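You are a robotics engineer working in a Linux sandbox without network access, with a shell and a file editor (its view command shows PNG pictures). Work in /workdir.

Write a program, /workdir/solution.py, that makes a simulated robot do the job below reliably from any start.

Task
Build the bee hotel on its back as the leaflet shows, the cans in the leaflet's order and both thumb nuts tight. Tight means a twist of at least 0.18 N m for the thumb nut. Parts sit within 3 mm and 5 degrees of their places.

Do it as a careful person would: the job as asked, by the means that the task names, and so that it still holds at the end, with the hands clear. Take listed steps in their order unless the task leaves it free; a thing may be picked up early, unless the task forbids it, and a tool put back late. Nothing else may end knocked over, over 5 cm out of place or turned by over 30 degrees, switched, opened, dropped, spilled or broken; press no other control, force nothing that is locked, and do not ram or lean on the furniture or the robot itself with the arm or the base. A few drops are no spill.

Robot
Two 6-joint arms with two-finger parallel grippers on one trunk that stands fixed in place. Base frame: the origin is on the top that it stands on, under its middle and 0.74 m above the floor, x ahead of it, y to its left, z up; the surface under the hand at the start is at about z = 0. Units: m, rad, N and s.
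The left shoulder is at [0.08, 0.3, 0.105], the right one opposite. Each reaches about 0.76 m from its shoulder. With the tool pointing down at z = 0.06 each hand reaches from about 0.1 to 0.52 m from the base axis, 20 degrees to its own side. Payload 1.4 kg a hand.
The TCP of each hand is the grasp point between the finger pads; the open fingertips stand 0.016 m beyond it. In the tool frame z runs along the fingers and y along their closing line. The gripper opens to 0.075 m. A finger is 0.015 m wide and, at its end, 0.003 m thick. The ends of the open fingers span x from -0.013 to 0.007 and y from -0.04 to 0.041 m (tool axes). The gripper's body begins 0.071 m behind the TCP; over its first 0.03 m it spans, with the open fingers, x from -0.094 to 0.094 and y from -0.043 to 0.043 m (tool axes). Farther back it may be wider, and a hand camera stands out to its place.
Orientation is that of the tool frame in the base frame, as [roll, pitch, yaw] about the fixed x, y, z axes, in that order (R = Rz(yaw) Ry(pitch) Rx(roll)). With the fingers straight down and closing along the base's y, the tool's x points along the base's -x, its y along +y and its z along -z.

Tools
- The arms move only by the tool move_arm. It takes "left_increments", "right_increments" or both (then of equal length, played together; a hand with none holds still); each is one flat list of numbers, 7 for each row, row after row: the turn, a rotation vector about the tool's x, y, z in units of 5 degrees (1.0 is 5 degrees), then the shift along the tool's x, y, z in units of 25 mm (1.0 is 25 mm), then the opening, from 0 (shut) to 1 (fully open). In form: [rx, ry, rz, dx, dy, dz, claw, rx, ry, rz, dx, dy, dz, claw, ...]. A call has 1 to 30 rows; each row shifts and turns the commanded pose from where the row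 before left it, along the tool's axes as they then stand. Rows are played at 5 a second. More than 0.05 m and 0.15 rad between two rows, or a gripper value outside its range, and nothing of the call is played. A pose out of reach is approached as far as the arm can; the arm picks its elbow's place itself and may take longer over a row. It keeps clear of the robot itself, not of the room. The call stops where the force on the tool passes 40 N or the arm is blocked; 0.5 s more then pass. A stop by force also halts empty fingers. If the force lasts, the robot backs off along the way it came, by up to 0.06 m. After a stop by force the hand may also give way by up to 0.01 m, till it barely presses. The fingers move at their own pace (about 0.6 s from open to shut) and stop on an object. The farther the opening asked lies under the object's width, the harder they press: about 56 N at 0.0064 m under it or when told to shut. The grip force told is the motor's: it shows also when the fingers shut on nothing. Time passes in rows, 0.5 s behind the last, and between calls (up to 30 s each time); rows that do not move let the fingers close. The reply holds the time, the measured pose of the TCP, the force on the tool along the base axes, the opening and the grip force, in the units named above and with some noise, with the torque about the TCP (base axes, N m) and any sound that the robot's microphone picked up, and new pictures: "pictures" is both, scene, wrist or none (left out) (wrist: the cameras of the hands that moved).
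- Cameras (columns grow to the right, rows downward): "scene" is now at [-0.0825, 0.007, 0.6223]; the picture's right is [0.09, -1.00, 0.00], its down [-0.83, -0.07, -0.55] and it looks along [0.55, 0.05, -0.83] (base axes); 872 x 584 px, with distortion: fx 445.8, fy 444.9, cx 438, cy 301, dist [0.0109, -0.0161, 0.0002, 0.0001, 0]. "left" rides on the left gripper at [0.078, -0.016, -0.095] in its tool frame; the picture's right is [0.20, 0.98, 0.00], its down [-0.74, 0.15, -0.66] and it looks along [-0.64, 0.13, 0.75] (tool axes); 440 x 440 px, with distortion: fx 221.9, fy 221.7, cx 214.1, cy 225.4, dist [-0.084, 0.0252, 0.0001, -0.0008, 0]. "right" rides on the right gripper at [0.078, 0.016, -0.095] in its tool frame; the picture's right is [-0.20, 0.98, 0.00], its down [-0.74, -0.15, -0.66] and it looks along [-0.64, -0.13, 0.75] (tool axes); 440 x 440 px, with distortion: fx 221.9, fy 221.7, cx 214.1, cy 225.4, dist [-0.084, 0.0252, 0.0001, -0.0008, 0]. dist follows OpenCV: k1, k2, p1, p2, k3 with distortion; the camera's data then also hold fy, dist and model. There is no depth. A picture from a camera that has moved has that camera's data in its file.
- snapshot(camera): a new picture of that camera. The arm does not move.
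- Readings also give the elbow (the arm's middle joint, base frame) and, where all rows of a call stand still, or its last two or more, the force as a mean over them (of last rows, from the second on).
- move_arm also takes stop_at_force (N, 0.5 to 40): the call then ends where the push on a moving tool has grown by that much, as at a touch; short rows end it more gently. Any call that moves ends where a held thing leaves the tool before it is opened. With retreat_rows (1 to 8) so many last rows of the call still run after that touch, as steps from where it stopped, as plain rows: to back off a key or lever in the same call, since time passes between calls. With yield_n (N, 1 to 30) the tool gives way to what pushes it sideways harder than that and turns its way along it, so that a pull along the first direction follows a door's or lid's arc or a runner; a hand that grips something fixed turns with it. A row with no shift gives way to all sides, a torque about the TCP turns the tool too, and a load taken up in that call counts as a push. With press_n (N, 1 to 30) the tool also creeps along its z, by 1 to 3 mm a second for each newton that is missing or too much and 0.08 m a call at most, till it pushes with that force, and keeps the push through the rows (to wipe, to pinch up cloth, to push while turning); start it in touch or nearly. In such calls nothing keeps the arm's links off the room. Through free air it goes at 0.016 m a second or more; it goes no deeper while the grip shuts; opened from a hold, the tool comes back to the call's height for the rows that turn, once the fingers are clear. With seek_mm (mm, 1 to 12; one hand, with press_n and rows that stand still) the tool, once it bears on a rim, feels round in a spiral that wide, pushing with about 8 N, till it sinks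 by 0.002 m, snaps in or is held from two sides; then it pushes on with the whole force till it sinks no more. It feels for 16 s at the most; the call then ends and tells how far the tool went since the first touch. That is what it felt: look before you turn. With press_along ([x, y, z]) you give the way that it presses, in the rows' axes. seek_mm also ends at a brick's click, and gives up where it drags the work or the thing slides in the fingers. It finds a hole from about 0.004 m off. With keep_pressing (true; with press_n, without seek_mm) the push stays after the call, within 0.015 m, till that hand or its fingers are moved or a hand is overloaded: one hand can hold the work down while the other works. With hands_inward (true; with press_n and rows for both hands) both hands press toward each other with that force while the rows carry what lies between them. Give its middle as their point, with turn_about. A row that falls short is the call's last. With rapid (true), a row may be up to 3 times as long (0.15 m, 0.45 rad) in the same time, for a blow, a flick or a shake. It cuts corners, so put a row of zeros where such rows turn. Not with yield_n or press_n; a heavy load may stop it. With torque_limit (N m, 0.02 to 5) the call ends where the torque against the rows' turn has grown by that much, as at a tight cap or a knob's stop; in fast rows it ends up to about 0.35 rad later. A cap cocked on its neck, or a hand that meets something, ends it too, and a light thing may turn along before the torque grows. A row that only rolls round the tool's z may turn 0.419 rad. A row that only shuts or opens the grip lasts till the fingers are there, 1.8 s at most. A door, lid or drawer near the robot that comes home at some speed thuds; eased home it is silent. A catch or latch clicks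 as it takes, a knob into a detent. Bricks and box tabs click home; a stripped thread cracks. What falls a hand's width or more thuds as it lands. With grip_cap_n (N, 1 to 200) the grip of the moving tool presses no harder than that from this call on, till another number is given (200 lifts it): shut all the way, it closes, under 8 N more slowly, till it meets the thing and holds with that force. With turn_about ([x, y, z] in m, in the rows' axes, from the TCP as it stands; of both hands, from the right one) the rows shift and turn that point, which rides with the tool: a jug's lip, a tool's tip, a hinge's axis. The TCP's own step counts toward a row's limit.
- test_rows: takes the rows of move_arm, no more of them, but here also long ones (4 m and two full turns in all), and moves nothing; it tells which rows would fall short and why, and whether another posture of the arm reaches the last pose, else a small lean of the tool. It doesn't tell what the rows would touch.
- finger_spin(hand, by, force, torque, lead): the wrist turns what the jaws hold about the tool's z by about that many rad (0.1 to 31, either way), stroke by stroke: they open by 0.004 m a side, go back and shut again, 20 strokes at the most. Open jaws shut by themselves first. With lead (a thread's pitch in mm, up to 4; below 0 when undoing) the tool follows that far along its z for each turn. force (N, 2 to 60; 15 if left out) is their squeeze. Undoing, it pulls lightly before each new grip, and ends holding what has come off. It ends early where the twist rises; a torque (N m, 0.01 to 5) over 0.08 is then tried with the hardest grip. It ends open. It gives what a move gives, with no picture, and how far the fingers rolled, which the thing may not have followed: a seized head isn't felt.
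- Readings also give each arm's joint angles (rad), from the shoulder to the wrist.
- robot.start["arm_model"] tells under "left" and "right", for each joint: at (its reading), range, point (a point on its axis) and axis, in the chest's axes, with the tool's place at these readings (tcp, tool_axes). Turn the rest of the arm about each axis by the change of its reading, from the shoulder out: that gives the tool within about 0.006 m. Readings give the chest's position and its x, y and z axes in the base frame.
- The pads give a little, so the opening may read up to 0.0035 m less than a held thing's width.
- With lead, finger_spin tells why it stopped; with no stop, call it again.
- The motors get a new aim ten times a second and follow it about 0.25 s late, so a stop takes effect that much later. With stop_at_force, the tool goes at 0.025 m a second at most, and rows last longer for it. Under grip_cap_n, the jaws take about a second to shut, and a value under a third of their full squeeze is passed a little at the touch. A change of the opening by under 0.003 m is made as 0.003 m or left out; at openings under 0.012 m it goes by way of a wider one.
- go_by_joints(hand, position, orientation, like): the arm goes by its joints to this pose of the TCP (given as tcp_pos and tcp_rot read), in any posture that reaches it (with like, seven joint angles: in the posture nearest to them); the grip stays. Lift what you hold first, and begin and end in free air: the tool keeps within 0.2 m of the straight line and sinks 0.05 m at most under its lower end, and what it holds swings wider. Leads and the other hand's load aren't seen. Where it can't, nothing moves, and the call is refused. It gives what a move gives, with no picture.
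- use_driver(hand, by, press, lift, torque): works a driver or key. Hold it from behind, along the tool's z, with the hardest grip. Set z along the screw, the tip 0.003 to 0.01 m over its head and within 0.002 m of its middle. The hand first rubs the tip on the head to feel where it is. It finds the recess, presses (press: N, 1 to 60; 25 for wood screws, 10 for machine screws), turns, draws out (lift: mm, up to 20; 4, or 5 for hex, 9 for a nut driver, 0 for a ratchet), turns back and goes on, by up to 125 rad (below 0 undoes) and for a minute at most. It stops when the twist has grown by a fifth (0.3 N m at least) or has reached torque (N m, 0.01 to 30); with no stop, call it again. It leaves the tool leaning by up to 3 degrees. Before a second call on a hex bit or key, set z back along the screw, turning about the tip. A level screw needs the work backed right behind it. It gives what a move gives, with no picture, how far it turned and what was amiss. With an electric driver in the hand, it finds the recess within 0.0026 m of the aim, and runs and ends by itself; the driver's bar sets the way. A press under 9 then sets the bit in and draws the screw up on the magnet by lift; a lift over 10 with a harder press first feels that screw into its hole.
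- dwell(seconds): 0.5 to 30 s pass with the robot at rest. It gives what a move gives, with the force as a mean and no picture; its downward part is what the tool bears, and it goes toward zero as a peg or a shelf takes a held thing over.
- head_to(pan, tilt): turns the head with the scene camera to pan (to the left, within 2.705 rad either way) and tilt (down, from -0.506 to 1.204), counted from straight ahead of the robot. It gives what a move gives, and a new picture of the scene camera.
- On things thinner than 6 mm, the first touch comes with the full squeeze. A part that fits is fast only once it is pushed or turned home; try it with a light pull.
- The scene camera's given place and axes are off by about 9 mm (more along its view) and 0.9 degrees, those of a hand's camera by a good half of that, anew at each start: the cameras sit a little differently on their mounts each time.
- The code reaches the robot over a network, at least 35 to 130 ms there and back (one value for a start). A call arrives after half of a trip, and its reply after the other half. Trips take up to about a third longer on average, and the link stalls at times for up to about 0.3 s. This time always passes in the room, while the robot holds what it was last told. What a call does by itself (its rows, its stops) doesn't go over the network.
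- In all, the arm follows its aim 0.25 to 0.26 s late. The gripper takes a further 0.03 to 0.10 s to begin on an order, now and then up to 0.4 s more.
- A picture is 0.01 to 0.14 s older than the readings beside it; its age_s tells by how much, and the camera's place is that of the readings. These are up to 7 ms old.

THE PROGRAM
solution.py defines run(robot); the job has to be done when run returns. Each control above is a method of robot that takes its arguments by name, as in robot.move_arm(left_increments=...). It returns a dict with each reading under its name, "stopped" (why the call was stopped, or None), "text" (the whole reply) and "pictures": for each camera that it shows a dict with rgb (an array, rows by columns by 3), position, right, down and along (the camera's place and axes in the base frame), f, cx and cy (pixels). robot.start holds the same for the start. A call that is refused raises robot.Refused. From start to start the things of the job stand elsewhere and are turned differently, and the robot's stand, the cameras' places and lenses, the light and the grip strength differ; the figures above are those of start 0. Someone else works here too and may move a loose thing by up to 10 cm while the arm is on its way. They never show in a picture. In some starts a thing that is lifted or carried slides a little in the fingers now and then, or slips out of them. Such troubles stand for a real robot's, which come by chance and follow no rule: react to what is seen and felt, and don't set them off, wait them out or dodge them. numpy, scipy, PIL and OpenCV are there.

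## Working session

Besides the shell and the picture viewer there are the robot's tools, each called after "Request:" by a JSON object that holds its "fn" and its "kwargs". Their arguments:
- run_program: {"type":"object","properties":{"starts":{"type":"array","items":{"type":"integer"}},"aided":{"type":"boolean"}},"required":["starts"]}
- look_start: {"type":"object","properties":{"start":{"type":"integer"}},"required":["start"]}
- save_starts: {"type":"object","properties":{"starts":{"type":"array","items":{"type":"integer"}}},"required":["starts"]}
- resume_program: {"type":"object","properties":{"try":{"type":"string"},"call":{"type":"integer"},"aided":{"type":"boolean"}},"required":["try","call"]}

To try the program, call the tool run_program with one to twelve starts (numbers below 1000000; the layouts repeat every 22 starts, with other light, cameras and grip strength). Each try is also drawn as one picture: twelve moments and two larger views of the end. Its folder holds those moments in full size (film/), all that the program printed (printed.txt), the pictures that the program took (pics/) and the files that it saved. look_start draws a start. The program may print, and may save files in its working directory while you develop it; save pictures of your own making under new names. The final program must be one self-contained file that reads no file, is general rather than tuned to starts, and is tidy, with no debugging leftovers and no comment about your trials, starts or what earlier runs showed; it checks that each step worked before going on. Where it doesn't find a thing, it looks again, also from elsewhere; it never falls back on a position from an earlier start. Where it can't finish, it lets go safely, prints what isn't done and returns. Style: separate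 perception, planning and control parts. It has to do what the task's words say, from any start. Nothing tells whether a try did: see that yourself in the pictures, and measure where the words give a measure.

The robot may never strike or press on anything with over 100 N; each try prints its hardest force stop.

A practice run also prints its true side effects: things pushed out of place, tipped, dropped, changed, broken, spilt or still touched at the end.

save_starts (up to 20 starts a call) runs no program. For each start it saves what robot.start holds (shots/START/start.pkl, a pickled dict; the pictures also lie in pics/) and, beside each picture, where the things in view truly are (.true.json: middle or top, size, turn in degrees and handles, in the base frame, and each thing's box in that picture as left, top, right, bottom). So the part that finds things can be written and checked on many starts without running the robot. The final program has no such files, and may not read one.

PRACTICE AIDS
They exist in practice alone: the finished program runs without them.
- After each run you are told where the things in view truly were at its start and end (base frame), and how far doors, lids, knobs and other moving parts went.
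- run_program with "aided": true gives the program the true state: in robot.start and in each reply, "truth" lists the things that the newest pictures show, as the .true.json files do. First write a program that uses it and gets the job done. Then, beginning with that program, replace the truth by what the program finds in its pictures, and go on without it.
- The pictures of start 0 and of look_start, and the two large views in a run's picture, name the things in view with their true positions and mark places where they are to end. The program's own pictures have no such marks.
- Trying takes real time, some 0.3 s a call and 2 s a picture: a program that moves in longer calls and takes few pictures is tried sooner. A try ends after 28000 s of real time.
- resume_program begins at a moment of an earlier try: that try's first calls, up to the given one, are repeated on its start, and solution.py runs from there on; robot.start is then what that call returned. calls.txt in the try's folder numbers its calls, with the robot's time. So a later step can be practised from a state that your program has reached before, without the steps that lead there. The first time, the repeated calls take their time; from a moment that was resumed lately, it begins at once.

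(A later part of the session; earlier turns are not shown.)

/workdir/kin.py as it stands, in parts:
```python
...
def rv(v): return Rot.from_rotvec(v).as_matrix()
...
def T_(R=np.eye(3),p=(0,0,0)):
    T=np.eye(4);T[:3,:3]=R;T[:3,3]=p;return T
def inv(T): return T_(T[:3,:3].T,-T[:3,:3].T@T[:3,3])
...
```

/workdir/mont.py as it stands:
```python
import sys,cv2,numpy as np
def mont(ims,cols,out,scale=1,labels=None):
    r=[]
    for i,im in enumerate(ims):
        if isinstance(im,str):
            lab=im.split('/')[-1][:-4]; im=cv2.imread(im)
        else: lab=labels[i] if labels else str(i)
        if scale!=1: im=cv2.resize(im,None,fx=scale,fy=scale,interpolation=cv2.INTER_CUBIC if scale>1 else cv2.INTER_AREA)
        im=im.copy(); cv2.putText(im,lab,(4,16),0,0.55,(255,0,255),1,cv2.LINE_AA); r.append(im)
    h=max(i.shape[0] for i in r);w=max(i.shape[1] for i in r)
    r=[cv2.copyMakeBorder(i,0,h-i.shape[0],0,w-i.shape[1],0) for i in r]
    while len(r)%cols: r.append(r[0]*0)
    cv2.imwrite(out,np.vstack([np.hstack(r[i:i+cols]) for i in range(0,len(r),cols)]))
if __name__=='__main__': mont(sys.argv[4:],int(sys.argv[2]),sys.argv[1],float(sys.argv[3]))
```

View /workdir/tmp/a.png

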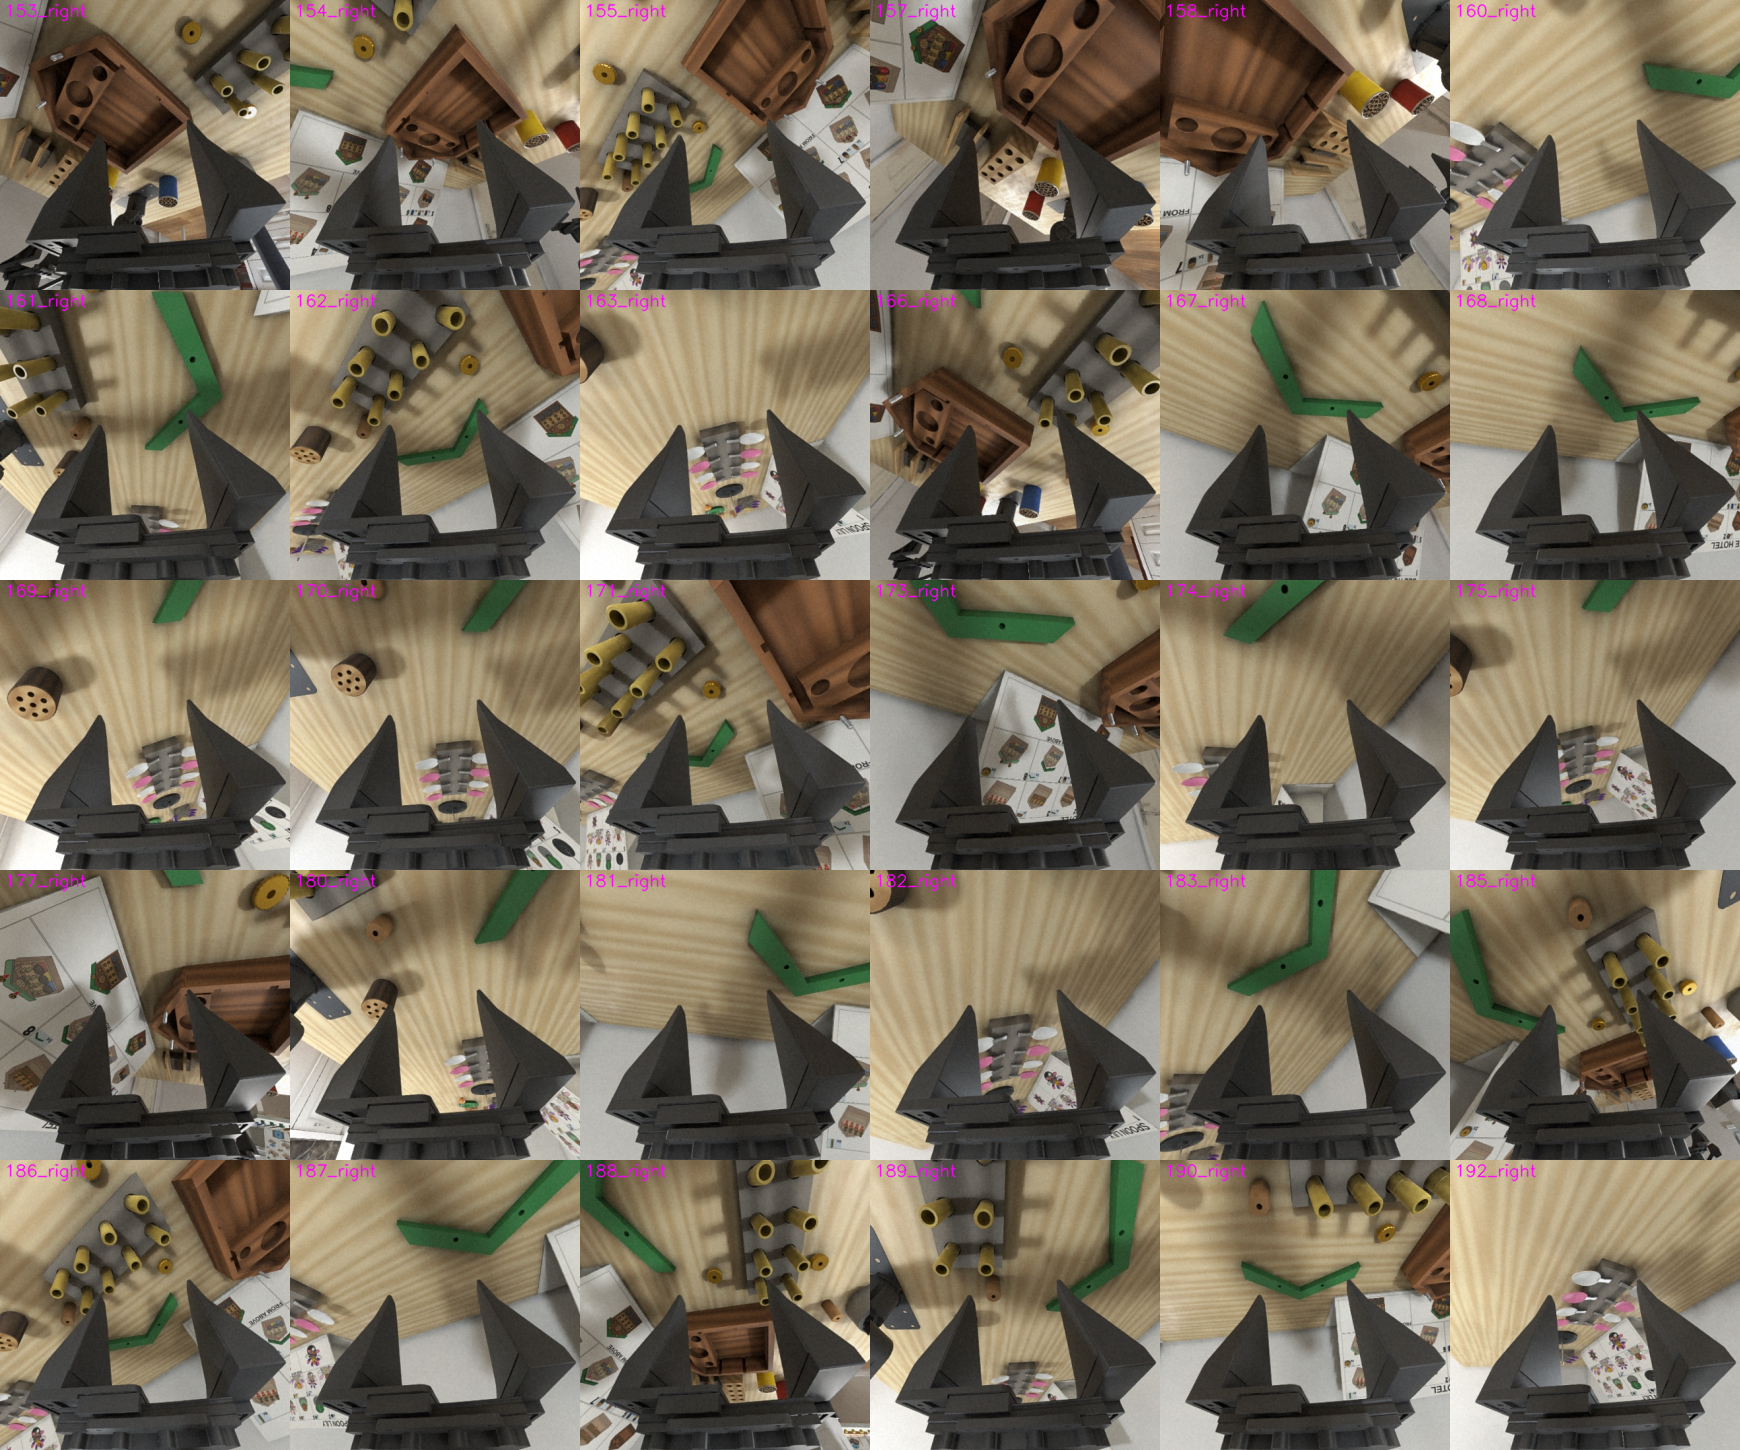

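```bash
cd /workdir; df -h . | tail -1; cat > zoom.py <<'EOF'
import sys,cv2,numpy as np
def zoom(f,x0,y0,x1,y1,s,gam=0.7,grid=20):
    im=cv2.imread(f) if isinstance(f,str) else f
    im=(255*(im/255.)**gam).astype(np.uint8)
    M=np.array([[s,0,-x0*s],[0,s,-y0*s]],float)
    z=cv2.warpAffine(im,M,(int((x1-x0)*s),int((y1-y0)*s)),flags=cv2.INTER_CUBIC)
    if grid:
      for x in range((x0//grid+1)*grid,x1,grid):
        cv2.putText(z,str(x),(int((x-x0)*s)-12,12),0,0.4,(255,255,0),1)
        for y in range((y0//grid+1)*grid,y1,grid): cv2.circle(z,(int((x-x0)*s),int((y-y0)*s)),1,(255,255,0),-1)
      for y in range((y0//grid+1)*grid,y1,grid): cv2.putText(z,str(y),(0,int((y-y0)*s)+4),0,0.4,(255,255,0),1)
    return z
if __name__=='__main__':
    a=sys.argv; cv2.imwrite(a[1],zoom(a[2],*map(int,a[3:7]),float(a[7])))
EOF
python3 zoom.py tmp/a.png runs/003_start0/pics/072_left.png 40 0 440 280 4; python3 zoom.py tmp/b.png runs/003_start0/pics/071_left.png 0 0 400 280 4
```

```text
/dev/vda        252G  1.9G   80G   3% /
```

View /workdir/tmp/a.png

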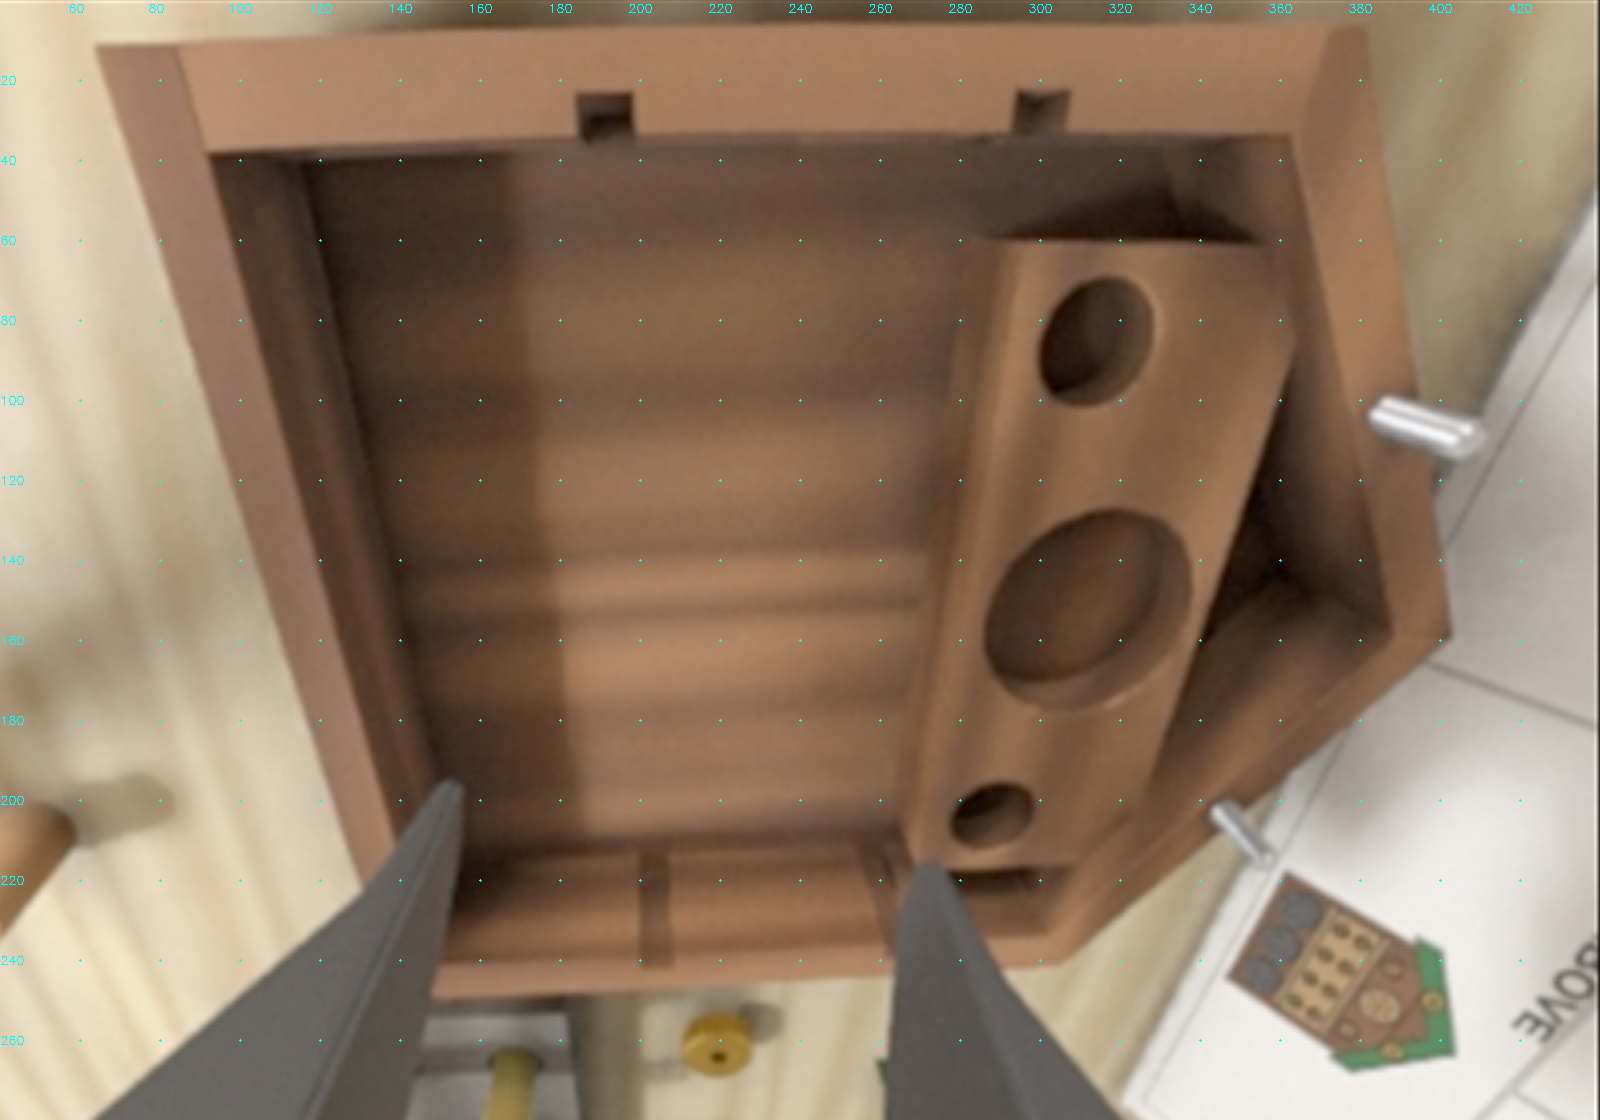

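View /workdir/tmp/b.png

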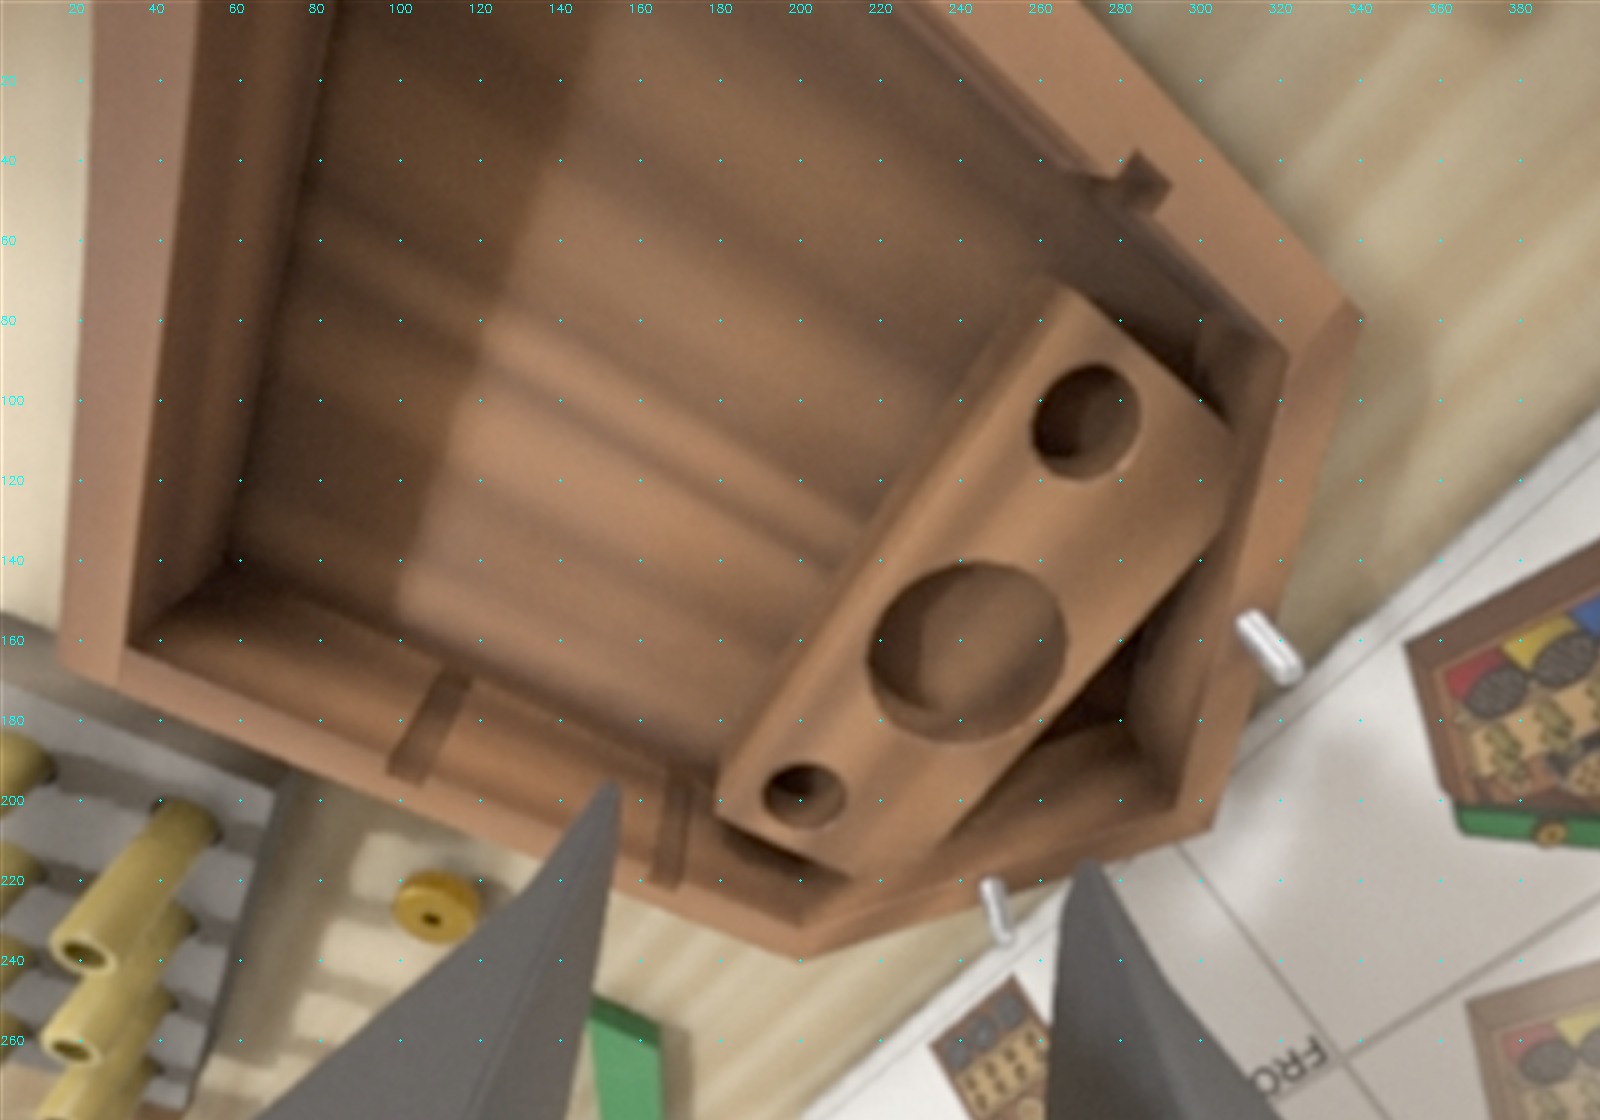

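```bash
cd /workdir; cat > an2.py <<'EOF'
import json,numpy as np
from kin import *
from scipy.optimize import least_squares
np.set_printoptions(precision=2,suppress=True,linewidth=200)
def cam(f):
    p=json.load(open(f)); return p,T_(Rot.from_matrix(np.array([p['right'],p['down'],p['along']]).T).as_matrix(),np.array(p['position'])*1e3)
def proj(p,C,P):
    X=(np.array(P,float)-C[:3,3])@C[:3,:3]; x=X[:2]/X[2]; r2=x@x; k=p['dist']
    x=x*(1+k[0]*r2+k[1]*r2*r2)+np.array([2*k[2]*x[0]*x[1]+k[3]*(r2+2*x[0]**2),k[2]*(r2+2*x[1]**2)+2*k[3]*x[0]*x[1]])
    return np.array([p['f']*x[0]+p['cx'],p['fy']*x[1]+p['cy']])
D=dict(H=53,Xs=70,Wi=85,Xi=-114,Xsi=62,Xai=112,s1a=-55,s1b=-46,s2a=10,s2b=19,Ws=90,Hb=35,Xh=45,Yh=55,XH=55,Xst=98,Yst=42,Hf=8,Xb=25,Yb=72,X1=126.5)
o72=[("-126.5,97,H",97,45),("Xs,97,H",1366,27),("X1,0,H",1452,636),("Xs,-97,H",1058,964),("Xi,Wi,H",209,153),("Xsi,Wi,H",1290,133),("Xai,0,H",1393,634),("s1a,Ws,H",576,93),("s1b,Ws,H",634,92),("s2a,Ws,H",1016,91),("s2b,Ws,H",1071,90),("Xh,Yh,Hb",1097,342),("XH,0,Hb",1088,609),("Xh,-Yh,Hb",992,815),("Xst,Yst,H",1388,415),("Xst,Yst,77",1468,437),("Xst,-Yst,H",1225,812),("Xst,-Yst,77",1262,855),("s1a,-Ws,H",641,967),("s1b,-Ws,H",672,967)]
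o71=[("-126.5,-97,H",59,663),("Xi,-Wi,H",127,645),("Xs,-97,H",803,964),("X1,0,H",1214,827),("Xai,0,H",1175,803),("Xs,97,H",1364,317),("Xsi,Wi,H",1291,355),("s2a,Ws,H",1137,150),("s2b,Ws,H",1174,185),("Xh,Yh,Hb",1086,422),("XH,0,Hb",967,652),("Xh,-Yh,Hb",805,796),("Xst,Yst,H",1253,628),("Xst,Yst,77",1288,671),("Xst,-Yst,H",992,888),("Xst,-Yst,77",1003,937),("Xi,-Wi,Hf",228,556),("Xb,-Yb,Hb",718,810),("Xb,Yb,Hb",1070,287),("s1a,-Ws,H",388,772),("s1b,-Ws,H",420,786)]
F=T_(rv([0,0,np.radians(3)]),[332,76,0])
cams=[cam('runs/003_start0/pics/072_left.json'),cam('runs/003_start0/pics/071_left.json')]
obs=[[(e,u/4+40,v/4) for e,u,v in o72],[(e,u/4,v/4) for e,u,v in o71]]
def res(x):
    d=dict(zip(D,x[12:])); r=[]
    for i in range(2):
        C=inv(F)@cams[i][1]; C=T_(rv(x[6*i:6*i+3]/100)@C[:3,:3],C[:3,3]+x[6*i+3:6*i+6])
        for e,u,v in obs[i]: r+=list(proj(cams[i][0],C,eval(e,{},d))-[u,v])
    return np.r_[r,x[:12]*0.001]
s=least_squares(res,np.r_[np.zeros(12),list(D.values())])
print(s.fun.std(),s.x[:12],{k:round(float(v),1) for k,v in zip(D,s.x[12:])})
EOF
python3 an2.py
```

```text
0.4287324434703065 [  1.23  -5.14   4.36  -9.29   5.73   8.19   1.1   -5.07   4.99 -13.67   2.89   5.9 ] {'H': 57.3, 'Xs': 59.2, 'Wi': 85.1, 'Xi': -114.8, 'Xsi': 52.9, 'Xai': 112.2, 's1a': -58.7, 's1b': -50.4, 's2a': 7.8, 's2b': 16.2, 'Ws': 90.1, 'Hb': 42.3, 'Xh': 35.4, 'Yh': 54.6, 'XH': 47.0, 'Xst': 89.1, 'Yst': 45.2, 'Hf': 10.3, 'Xb': 16.9, 'Yb': 70.6, 'X1': 127.0}
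```

```bash
mkdir -p /workdir/src; cd /workdir; cat > src/a_geometry.py <<'EOF'
import itertools
import math

import cv2
import numpy as np
from scipy import ndimage
from scipy.spatial import ConvexHull
from scipy.spatial.transform import Rotation

# ======================================================================================
# Geometry. Lengths are in mm and angles in rad; a pose is a 4 x 4 matrix, and a twist
# is a small change of a pose in its own axes: three turns, then three shifts.
# ======================================================================================

DEG = math.pi / 180
UP = np.array([0.0, 0.0, 1.0])


def turn(vector):
    return cv2.Rodrigues(np.asarray(vector, float))[0]


def turn_vector(matrix):
    return Rotation.from_matrix(matrix).as_rotvec()


def pose_of(rotation=None, place=(0, 0, 0)):
    pose = np.eye(4)
    if rotation is not None:
        pose[:3, :3] = rotation
    pose[:3, 3] = place
    return pose


def level_pose(x, y, z=0.0, yaw=0.0):
    return pose_of(turn([0, 0, yaw]), (x, y, z))


def inverse(pose):
    return pose_of(pose[:3, :3].T, -pose[:3, :3].T @ pose[:3, 3])


def apply(pose, points):
    return np.asarray(points, float) @ pose[:3, :3].T + pose[:3, 3]


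def shifted(pose, shift):
    return pose_of(pose[:3, :3], pose[:3, 3] + shift)


def twisted(pose, twist):
    return pose @ pose_of(turn(twist[:3]), twist[3:])


def twist_between(start, end):
    step = inverse(start) @ end
    return np.r_[turn_vector(step[:3, :3]), step[:3, 3]]


def skew(v):
    return np.array([[0, -v[2], v[1]], [v[2], 0, -v[0]], [-v[1], v[0], 0]])


def adjoint(pose):
    """Carries a twist from a child's axes to its parent's; pose is the child in the parent."""
    rotation = pose[:3, :3]
    return np.block([[rotation, np.zeros((3, 3))], [skew(pose[:3, 3]) @ rotation, rotation]])


def unit(vectors):
    return vectors / np.maximum(np.linalg.norm(vectors, axis=-1, keepdims=True), 1e-12)


def wrap(angle, period=2 * math.pi):
    return (angle + period / 2) % period - period / 2


def yaw_of(pose):
    return math.atan2(pose[1, 0], pose[0, 0])


def lean_of(pose):
    return math.acos(min(1.0, max(-1.0, pose[2, 2])))


def circle(radius, count, centre=(0, 0)):
    angles = np.arange(count) * 2 * math.pi / count
    return np.c_[np.cos(angles), np.sin(angles)] * radius + centre


def rectangle(x0, x1, y0, y1):
    return np.array([(x0, y0), (x1, y0), (x1, y1), (x0, y1)], float)


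def at_height(outline, z):
    outline = np.asarray(outline, float).reshape(-1, 2)
    return np.c_[outline, np.full(len(outline), float(z))]


class Solid:
    """A convex body, given by its corners."""

    def __init__(self, corners):
        self.corners = np.asarray(corners, float)
        self.planes = np.unique(ConvexHull(self.corners).equations.round(5), axis=0)
        self.centre = (self.corners.min(0) + self.corners.max(0)) / 2
        self.radius = np.linalg.norm(self.corners - self.centre, axis=1).max()

    @classmethod
    def prism(cls, outline, bottom, top):
        return cls(np.vstack([at_height(outline, bottom), at_height(outline, top)]))

    def distance(self, points):
        """A lower bound of the distance to each point; below zero inside."""
        return (points @ self.planes[:, :3].T + self.planes[:, 3]).max(-1)

    def hides(self, eye, points, margin):
        """Whether the body, grown by margin, lies between the eye and each point."""
        gap = self.planes[:, :3] @ eye + self.planes[:, 3] - margin
        rate = (points - eye) @ self.planes[:, :3].T
        reach = -gap / np.where(np.abs(rate) < 1e-9, 1e-9, rate)
        enter = np.where(rate < 0, reach, 0).max(1)
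        leave = np.where(rate >= 0, reach, 1).min(1)
        return np.maximum(enter, 0) < np.minimum(leave, 1)
EOF
cat > src/b_shape.py <<'EOF'


class Shape:
    """The model of a part: convex solids, and the edges that a camera sees on it."""

    def __init__(self):
        self.solids, self.rods, self.strokes = [], [], []

    def add_stroke(self, points, tangents, weight, dark=0):
        """dark is 1 where the left of the stroke, seen from above, is the darker side."""
        self.strokes.append((points, tangents, weight, dark))

    def add_line(self, start, end, weight=1.0, count=None):
        start, end = np.asarray(start, float), np.asarray(end, float)
        count = count or max(2, min(24, int(np.linalg.norm(end - start) / 4)))
        points = start + np.outer((np.arange(count) + 1) / (count + 1), end - start)
        self.add_stroke(points, np.tile(unit(end - start), (count, 1)), weight)

    def add_outline(self, outline, z, weight=1.0):
        corners = at_height(outline, z)
        for start, end in zip(corners, np.roll(corners, -1, 0)):
            self.add_line(start, end, weight)

    def add_ring(self, centre, radius, z, weight=1.0, dark=0):
        spokes = circle(1, 12 if radius < 4.5 else 24 if radius < 15 else 40)
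        tangents = at_height(spokes @ [[0, 1], [-1, 0]], 0)
        self.add_stroke(at_height(spokes * radius + centre, z), tangents, weight, dark)

    def add_prism(self, outline, bottom, top, foot_weight=0.5):
        self.solids.append(Solid.prism(outline, bottom, top))
        self.add_outline(outline, top)
        self.add_outline(outline, bottom, foot_weight)
        for x, y in outline:
            self.add_line((x, y, bottom), (x, y, top))

    def add_rod(self, centre, radius, bottom, top, foot_weight=1.0):
        self.solids.append(Solid.prism(circle(radius, 16, centre), bottom, top))
        self.rods.append((np.asarray(centre, float), radius, bottom, top))
        self.add_ring(centre, radius, top)
        if foot_weight:
            self.add_ring(centre, radius, bottom, foot_weight)

    def edges(self, eye):
        """Points, tangents, weights, dark sides and stroke numbers of all edges, seen from eye."""
        strokes = list(self.strokes)
        for centre, radius, bottom, top in self.rods:
            away = eye[:2] - centre
            half = math.acos(min(1.0, radius / max(np.linalg.norm(away), 1e-6)))
            count = max(3, int((top - bottom) / 4))
            heights = bottom + (top - bottom) * (np.arange(count) + 1) / (count + 1)
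            for angle in math.atan2(away[1], away[0]) + np.array([-half, half]):
                rim = centre + radius * np.array([math.cos(angle), math.sin(angle)])
                strokes.append((np.c_[np.tile(rim, (count, 1)), heights], np.tile(UP, (count, 1)), 1.0, 0))
        sizes = [len(stroke[0]) for stroke in strokes]
        return (np.vstack([stroke[0] for stroke in strokes]), np.vstack([stroke[1] for stroke in strokes]),
                np.repeat([stroke[2] for stroke in strokes], sizes),
                np.repeat([stroke[3] for stroke in strokes], sizes), np.repeat(np.arange(len(strokes)), sizes))
EOF
cat > src/d_view.py <<'EOF'


# ======================================================================================
# Perception: pictures
# ======================================================================================

def sample(image, pixels):
    """Bilinear values of an image at pixels of any shape (..., 2)."""
    flat = np.asarray(pixels, np.float32).reshape(-1, 2)
    padded = np.zeros((-(-len(flat) // 512) * 512 or 512, 2), np.float32)
    padded[:len(flat)] = flat
    values = cv2.remap(image, padded.reshape(-1, 512, 2), None, cv2.INTER_LINEAR, borderMode=cv2.BORDER_REPLICATE)
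    return values.reshape((-1,) + image.shape[2:])[:len(flat)].reshape(np.shape(pixels)[:-1] + image.shape[2:])


class View:
    """One picture with its lens, and the camera's pose as the robot reads it."""

    def __init__(self, camera, picture):
        self.camera = camera
        self.rgb = np.asarray(picture["rgb"])[..., :3]
        self.image = self.rgb.astype(np.float32)
        self.size = np.array(self.rgb.shape[1::-1])
        self.focal = np.array([picture["f"], picture.get("fy", picture["f"])], float)
        self.centre = np.array([picture["cx"], picture["cy"]], float)
        self.lens = np.array(picture.get("dist", np.zeros(5)), float)
        axes = np.array([picture["right"], picture["down"], picture["along"]]).T
        self.read_pose = pose_of(Rotation.from_matrix(axes).as_matrix(), np.array(picture["position"]) * 1000)
        self.gradients = {}

    def project(self, points):
        """Pixels of points that are given in the camera's axes."""
        depth = np.maximum(points[..., 2], 1.0)
        x, y = np.clip(points[..., 0] / depth, -2, 2), np.clip(points[..., 1] / depth, -2, 2)
        k1, k2, p1, p2, k3 = self.lens
        r2 = x * x + y * y
        gain = 1 + r2 * (k1 + r2 * (k2 + r2 * k3))
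        return np.stack([x * gain + 2 * p1 * x * y + p2 * (r2 + 2 * x * x),
                         y * gain + 2 * p2 * x * y + p1 * (r2 + 2 * y * y)], -1) * self.focal + self.centre

    def rays(self, pixels):
        pixels = np.asarray(pixels, float)
        rays = np.concatenate([(pixels - self.centre) / self.focal, np.ones(pixels.shape[:-1] + (1,))], -1)
        for _ in range(8):
            rays[..., :2] += (pixels - self.project(rays)) / self.focal
        return rays

    def shows(self, points, border=3):
        pixels = self.project(points)
        ahead = points[..., 2] > np.maximum(10, 0.55 * np.linalg.norm(points[..., :2], axis=-1))
        return ahead & (pixels > border).all(-1) & (pixels < self.size - 1 - border).all(-1)

    def gradient(self, blur):
        """The colour gradients along columns and rows, relative to the local brightness."""
        if blur not in self.gradients:
            smooth = cv2.GaussianBlur(self.image, (0, 0), blur)
            level = cv2.GaussianBlur(self.image.mean(2), (0, 0), 5)[..., None] + 25
            self.gradients[blur] = [cv2.Sobel(smooth, -1, dx, 1 - dx, ksize=3, scale=(blur + 0.5) / 8) / level
                                    for dx in (1, 0)]
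        return self.gradients[blur]

    def contrast(self, pixels, normals, dark, blur):
        """How strong an edge across each normal is; with dark set, only one that darkens that way."""
        along_u, along_v = (sample(image, pixels) for image in self.gradient(blur))
        across = along_u * normals[..., :1] + along_v * normals[..., 1:]
        mean = across.mean(-1, keepdims=True)
        strength = np.sqrt(mean[..., 0] ** 2 + 6 * ((across - mean) ** 2).mean(-1))
        return np.where(dark * mean[..., 0] > 0, 0, strength)


class Outline:
    """The visible edge points of one part in one view, for finding that part's pose."""

    def __init__(self, view, shape, pose, blockers):
        """pose is the part in the camera's axes; blockers are (solid, its pose there, margin)."""
        self.view = view
        eye = inverse(pose)[:3, 3]
        points, tangents, weights, dark, strokes = shape.edges(eye)
        seen = apply(pose, points)
        keep = view.shows(seen)
        for solid in shape.solids:
            keep[keep] = ~solid.hides(eye, points[keep], -0.25)
        self.unblocked = int(keep.sum())
        for solid, place, margin in blockers:
            back = inverse(place)
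            keep[keep] = ~solid.hides(back[:3, 3], apply(back, seen[keep]), margin)
        self.kept = np.flatnonzero(keep)
        self.points, self.tangents, self.weights, self.dark, self.strokes = (
            values[keep] for values in (points, tangents, weights, dark, strokes))

    def project(self, pose):
        """Pixels and normals of the points, and how a twist of the part moves each along its normal."""
        seen = apply(pose, self.points)
        pixels = self.view.project(seen)
        slopes = np.stack([(self.view.project(seen + 0.01 * axis) - pixels) / 0.01 for axis in pose[:3, :3].T], -1)
        along = unit(np.einsum("nij,nj->ni", slopes, self.tangents))
        normals = np.c_[along[:, 1], -along[:, 0]]
        pull = np.einsum("ni,nij->nj", normals, slopes)
        return pixels, normals, np.c_[np.cross(self.points, pull), pull]

    def match(self, pose, reach):
        """Each point's distance to the nearest good edge, its weight, and its slopes."""
        pixels, normals, slopes = self.project(pose)
        steps = np.arange(-math.ceil(2 * reach + 1), math.ceil(2 * reach + 1) + 0.1, 0.5)
        along = np.c_[-normals[:, 1], normals[:, 0]]
        spots = pixels[:, None] + steps[:, None] * normals[:, None]
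        strength = sum(self.view.contrast(spots + side * along[:, None], normals[:, None], self.dark[:, None], 0.6)
                       for side in (-1, 0, 1)) / 3
        before, here, after = strength[:, :-2], strength[:, 1:-1], strength[:, 2:]
        peaks = (here >= before) & (here > after)
        merit = peaks * here / (here + 0.06) * np.exp(-0.5 * (steps[1:-1] / reach) ** 2)
        rows, best = np.arange(len(pixels)), merit.argmax(1)
        before, here, after = before[rows, best], here[rows, best], after[rows, best]
        offsets = steps[1:-1][best] + 0.25 * (before - after) / np.minimum(before - 2 * here + after, -1e-9)
        trust = peaks[rows, best] * here ** 2 / (here ** 2 + 0.03 ** 2)
        return np.clip(offsets, steps[0], steps[-1]), trust, slopes
EOF
cat > dev.py <<'EOF'
import glob,pickle,json,sys
import numpy as np
exec(compile(''.join(open(f).read() for f in sorted(glob.glob('/workdir/src/*.py'))),'all','exec'))
np.set_printoptions(precision=2,suppress=True,linewidth=220)
from mont import mont
def draw(view,items,s=2,gam=0.75):
    im=(255*(view.rgb[:,:,::-1]/255.)**gam).astype(np.uint8)
    im=cv2.resize(im,None,fx=s,fy=s,interpolation=cv2.INTER_CUBIC)
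    for px,col in items:
        for p in px: cv2.circle(im,tuple(np.round(((p+0.5)*s-0.5)*16).astype(int).tolist()),12,col,-1,cv2.LINE_AA,4)
    return im
EOF
cat > an3.py <<'EOF'
from dev import *
# pictures of the gripper at several openings
L=pickle.load(open('runs/005_start0/log.pkl','rb'))
from zoom import zoom
for i,r in enumerate(L[:22]):
    if i: print(i,r['hand'],r[r['hand']+'_gripper_width'],end='; ')
ims=[r['pictures']['left']['rgb'] for r in L[23:] if 'left' in r['pictures']]
m=np.mean(ims,0).astype(np.uint8)
cv2.imwrite('tmp/a.png',zoom(m[:,:,::-1].copy(),20,170,400,440,4.4,0.55))
ims=[r['pictures']['right']['rgb'] for r in L[23:] if 'right' in r['pictures']]
m=np.mean(ims,0).astype(np.uint8)
cv2.imwrite('tmp/b.png',zoom(m[:,:,::-1].copy(),20,170,440,440,4,0.55))
EOF
python3 an3.py
```

```text
1 left 0.056; 2 left 0.056; 3 left 0.038; 4 left 0.038; 5 left 0.019; 6 left 0.019; 7 left 0.0; 8 left 0.0; 9 left 0.0748; 10 left 0.0748; 11 right 0.056; 12 right 0.056; 13 right 0.038; 14 right 0.038; 15 right 0.019; 16 right 0.019; 17 right 0.0; 18 right 0.0; 19 right 0.075; 20 right 0.075; 21 left 0.0748; 
```

View /workdir/tmp/a.png

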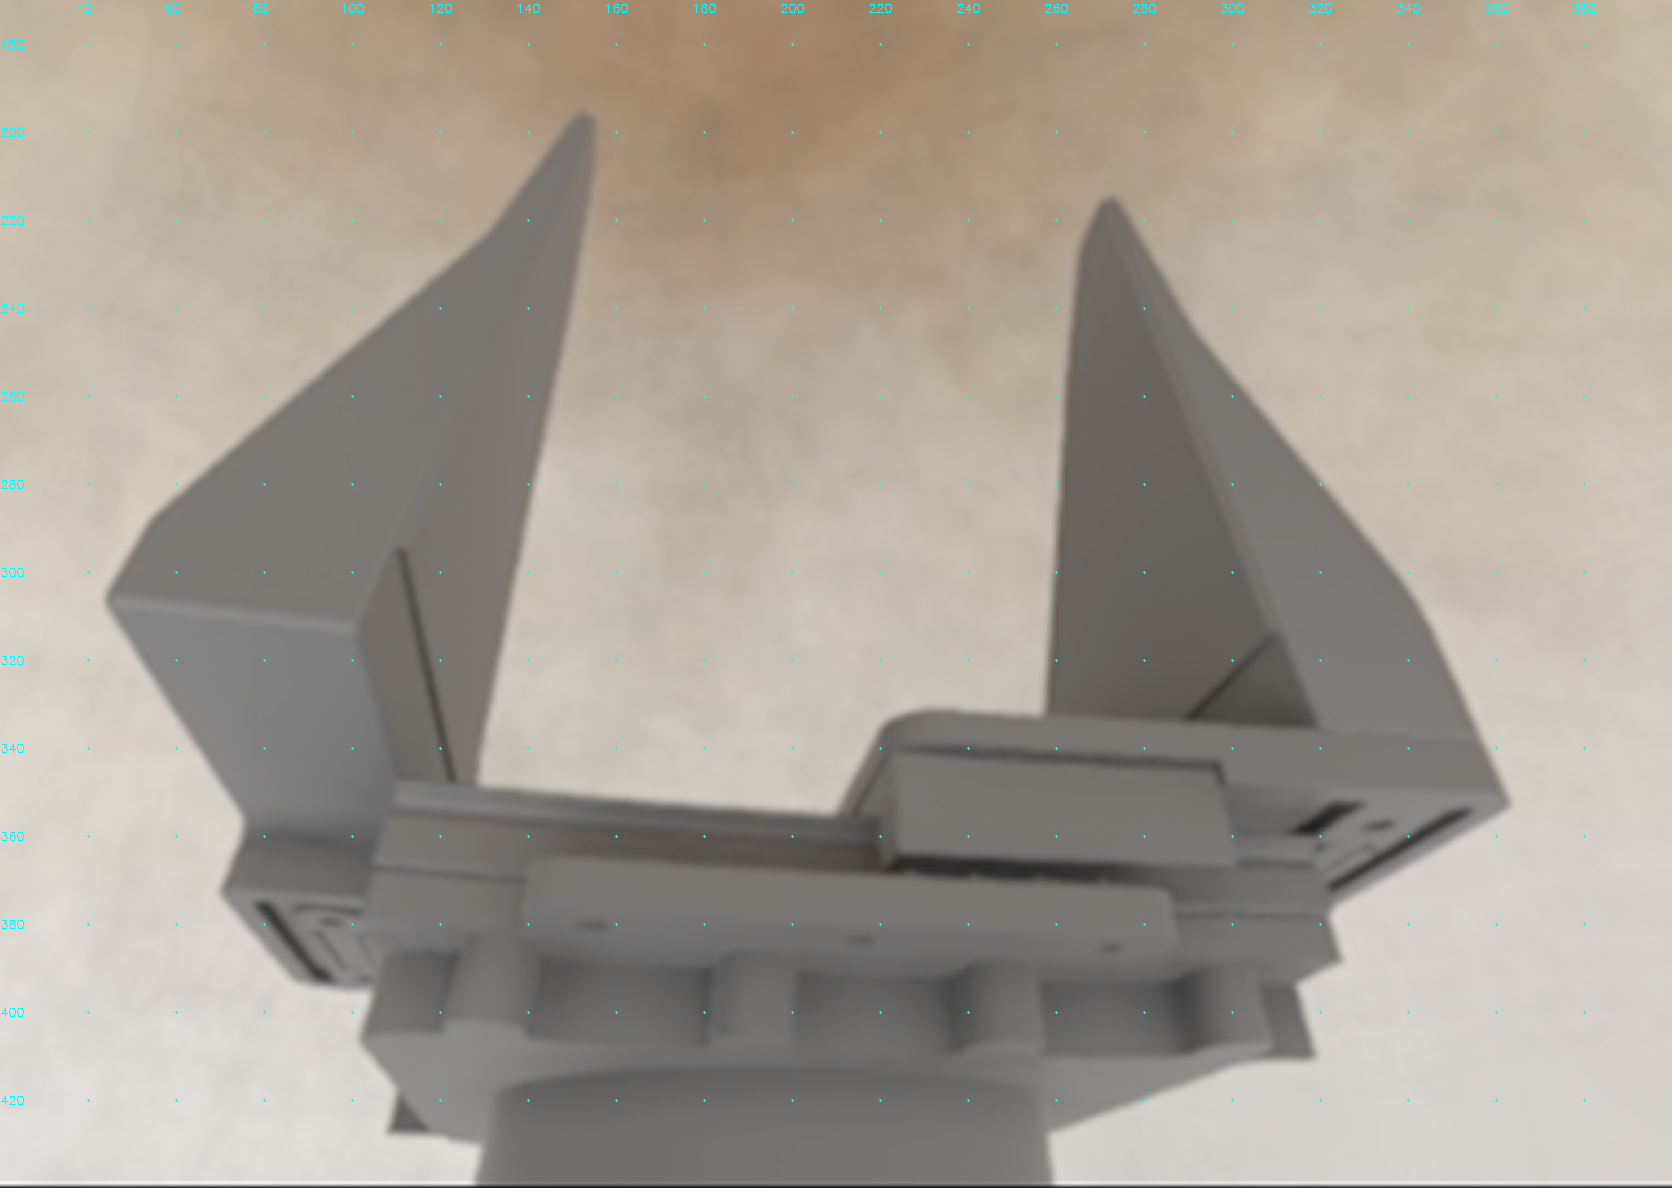

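View /workdir/tmp/b.png

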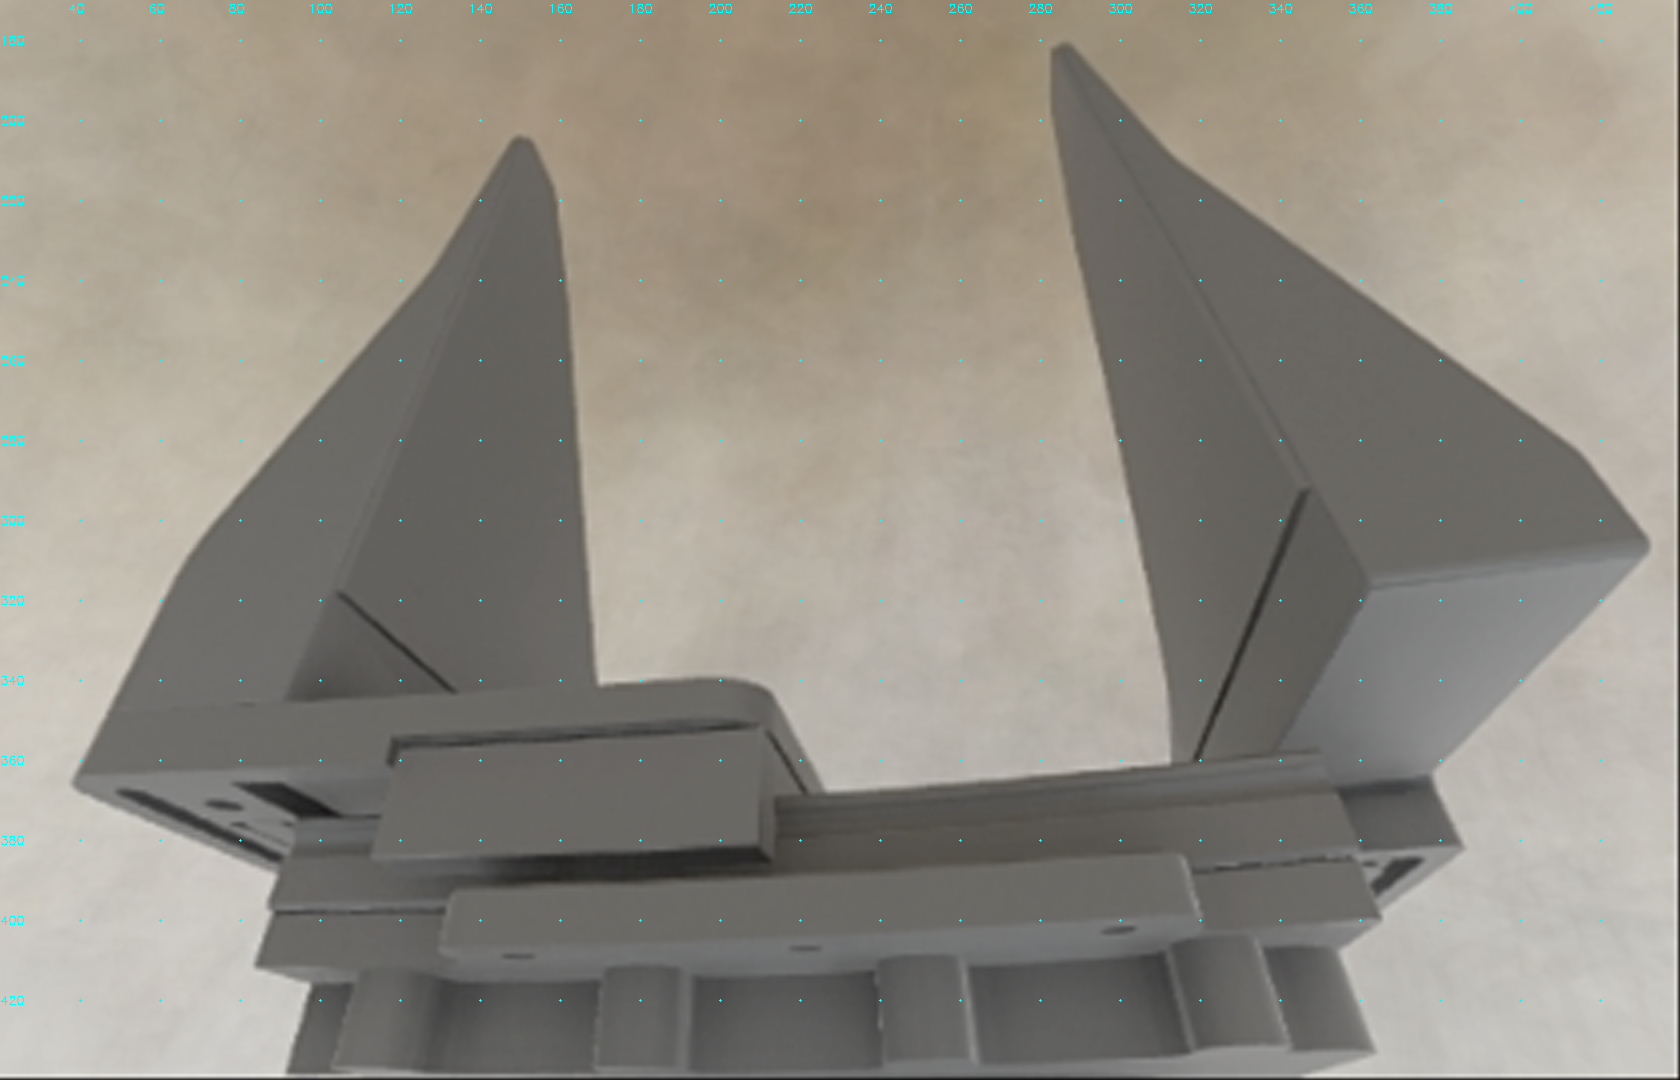

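```bash
cd /workdir; cat >> dev.py <<'EOF'
def rpose(r,h): return pose_of(Rotation.from_euler('xyz',r[h+'_tcp_rot']).as_matrix(),np.array(r[h+'_tcp_pos'])*1e3)
def nominal_mounts():
    out={}
    for h in ('left','right'):
        Ms=[]
        for s in range(22):
            d=pickle.load(open(f'/workdir/shots/{s}/start.pkl','rb')); Ms.append(inverse(rpose(d,h))@View(h,d['pictures'][h]).read_pose)
        out[h]=twisted(Ms[0],np.mean([twist_between(Ms[0],M) for M in Ms],0))
    return out
EOF
cat > an4.py <<'EOF'
from dev import *
from scipy.optimize import least_squares
M=nominal_mounts(); pickle.dump(M,open('tmp/mounts.pkl','wb'))
for h in M: print(h,M[h][:3,3],np.round(turn_vector(M[h][:3,:3]),4).tolist())
d=pickle.load(open('shots/0/start.pkl','rb')); V={h:View(h,d['pictures'][h]) for h in M}
D=dict(xt=2,xf=-6,zf=12,x1=3,u1=5,z1=-8,x2=5,u2=22,z2=-45,x3=5,u3=24,z3=-55,xg=5,zg=-45,x4=5,xe=-50)
O={'left':[('xt,-39,16',152.5,195.5),('xt,39,16',272,215),('xf,-37.5,zf',155,205),('xf,37.5,zf',265.5,226),('x1,-37.5-u1,z1',131,223),('x1,37.5+u1,z1',293,248),('x2,-37.5-u2,z2',54,288),('x2,37.5+u2,z2',340,304),('x3,-37.5-u3,z3',44,306),('x4,-37.5,z3',101,313),('xg,-37.5,zg',111,294),('xg,37.5,zg',309,314)],
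'right':[('xt,-39,16',150,204),('xt,39,16',286,180.5),('xf,-37.5,zf',158,216),('xf,37.5,zf',283,197),('x1,-37.5-u1,z1',128,239),('x1,37.5+u1,z1',313,209),('x2,-37.5-u2,z2',66,310),('x2,37.5+u2,z2',414,283),('x3,37.5+u3,z3',432,306),('x4,37.5,z3',363,316),('xg,-37.5,zg',104,318),('xg,37.5,zg',346,292)]}
def res(x):
    dd=dict(zip(D,x[12:])); r=[]
    for i,h in enumerate(M):
        C=pose_of(turn(x[6*i:6*i+3]*DEG)@M[h][:3,:3],M[h][:3,3]+x[6*i+3:6*i+6])
        for e,u,v in O[h]: r+=list(V[h].project(apply(inverse(C),eval(e,{},dd)))-[u,v])
    return np.r_[r,x[:12]*np.tile([2,2,2,.1,.1,.1],2),x[12]-3]
s=least_squares(res,np.r_[np.zeros(12),list(D.values())]); dd=dict(zip(D,s.x[12:]))
print(s.fun.std(),s.x[:12],{k:round(float(v),1) for k,v in dd.items()})
x=s.x
for i,h in enumerate(M):
    C=pose_of(turn(x[6*i:6*i+3]*DEG)@M[h][:3,:3],M[h][:3,3]+x[6*i+3:6*i+6])
    for uv,y in {'left':[((128,348),-37.5),((258,332),37.5),((260,270),37.5),((143,270),-37.5)],'right':[((169,341),-37.5),((311,335),37.5),((313,358),37.5)]}[h]:
        r=C[:3,:3]@V[h].rays(np.array(uv,float)); print(h,C[:3,3]+r*(y-C[1,3])/r[1])
EOF
python3 an4.py
```

```text
left [ 78.01 -15.95 -95.11] [-0.5994, -0.488, 1.3039]
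right [ 77.78  16.14 -95.47] [-0.515, -0.6324, 1.69]
1.9002481397299045 [-0.43 -0.04  0.9   5.22  0.65 -2.25  0.3   0.05 -0.6  -8.38 -4.35  6.33] {'xt': 3.0, 'xf': -6.2, 'zf': 15.9, 'x1': 9.2, 'u1': 3.1, 'z1': -18.4, 'x2': -4.5, 'u2': 29.2, 'z2': -46.2, 'x3': 13.1, 'u3': 16.7, 'z3': -64.4, 'xg': 9.0, 'zg': -55.9, 'x4': 12.7, 'xe': 2252.0}
left [-52.34 -37.5  -52.49]
left [-46.74  37.5  -40.12]
left [-27.4   37.5   -6.97]
left [-34.36 -37.5  -12.1 ]
right [-50.59 -37.5  -40.88]
right [-49.06  37.5  -44.29]
right [-59.81  37.5  -51.72]
```

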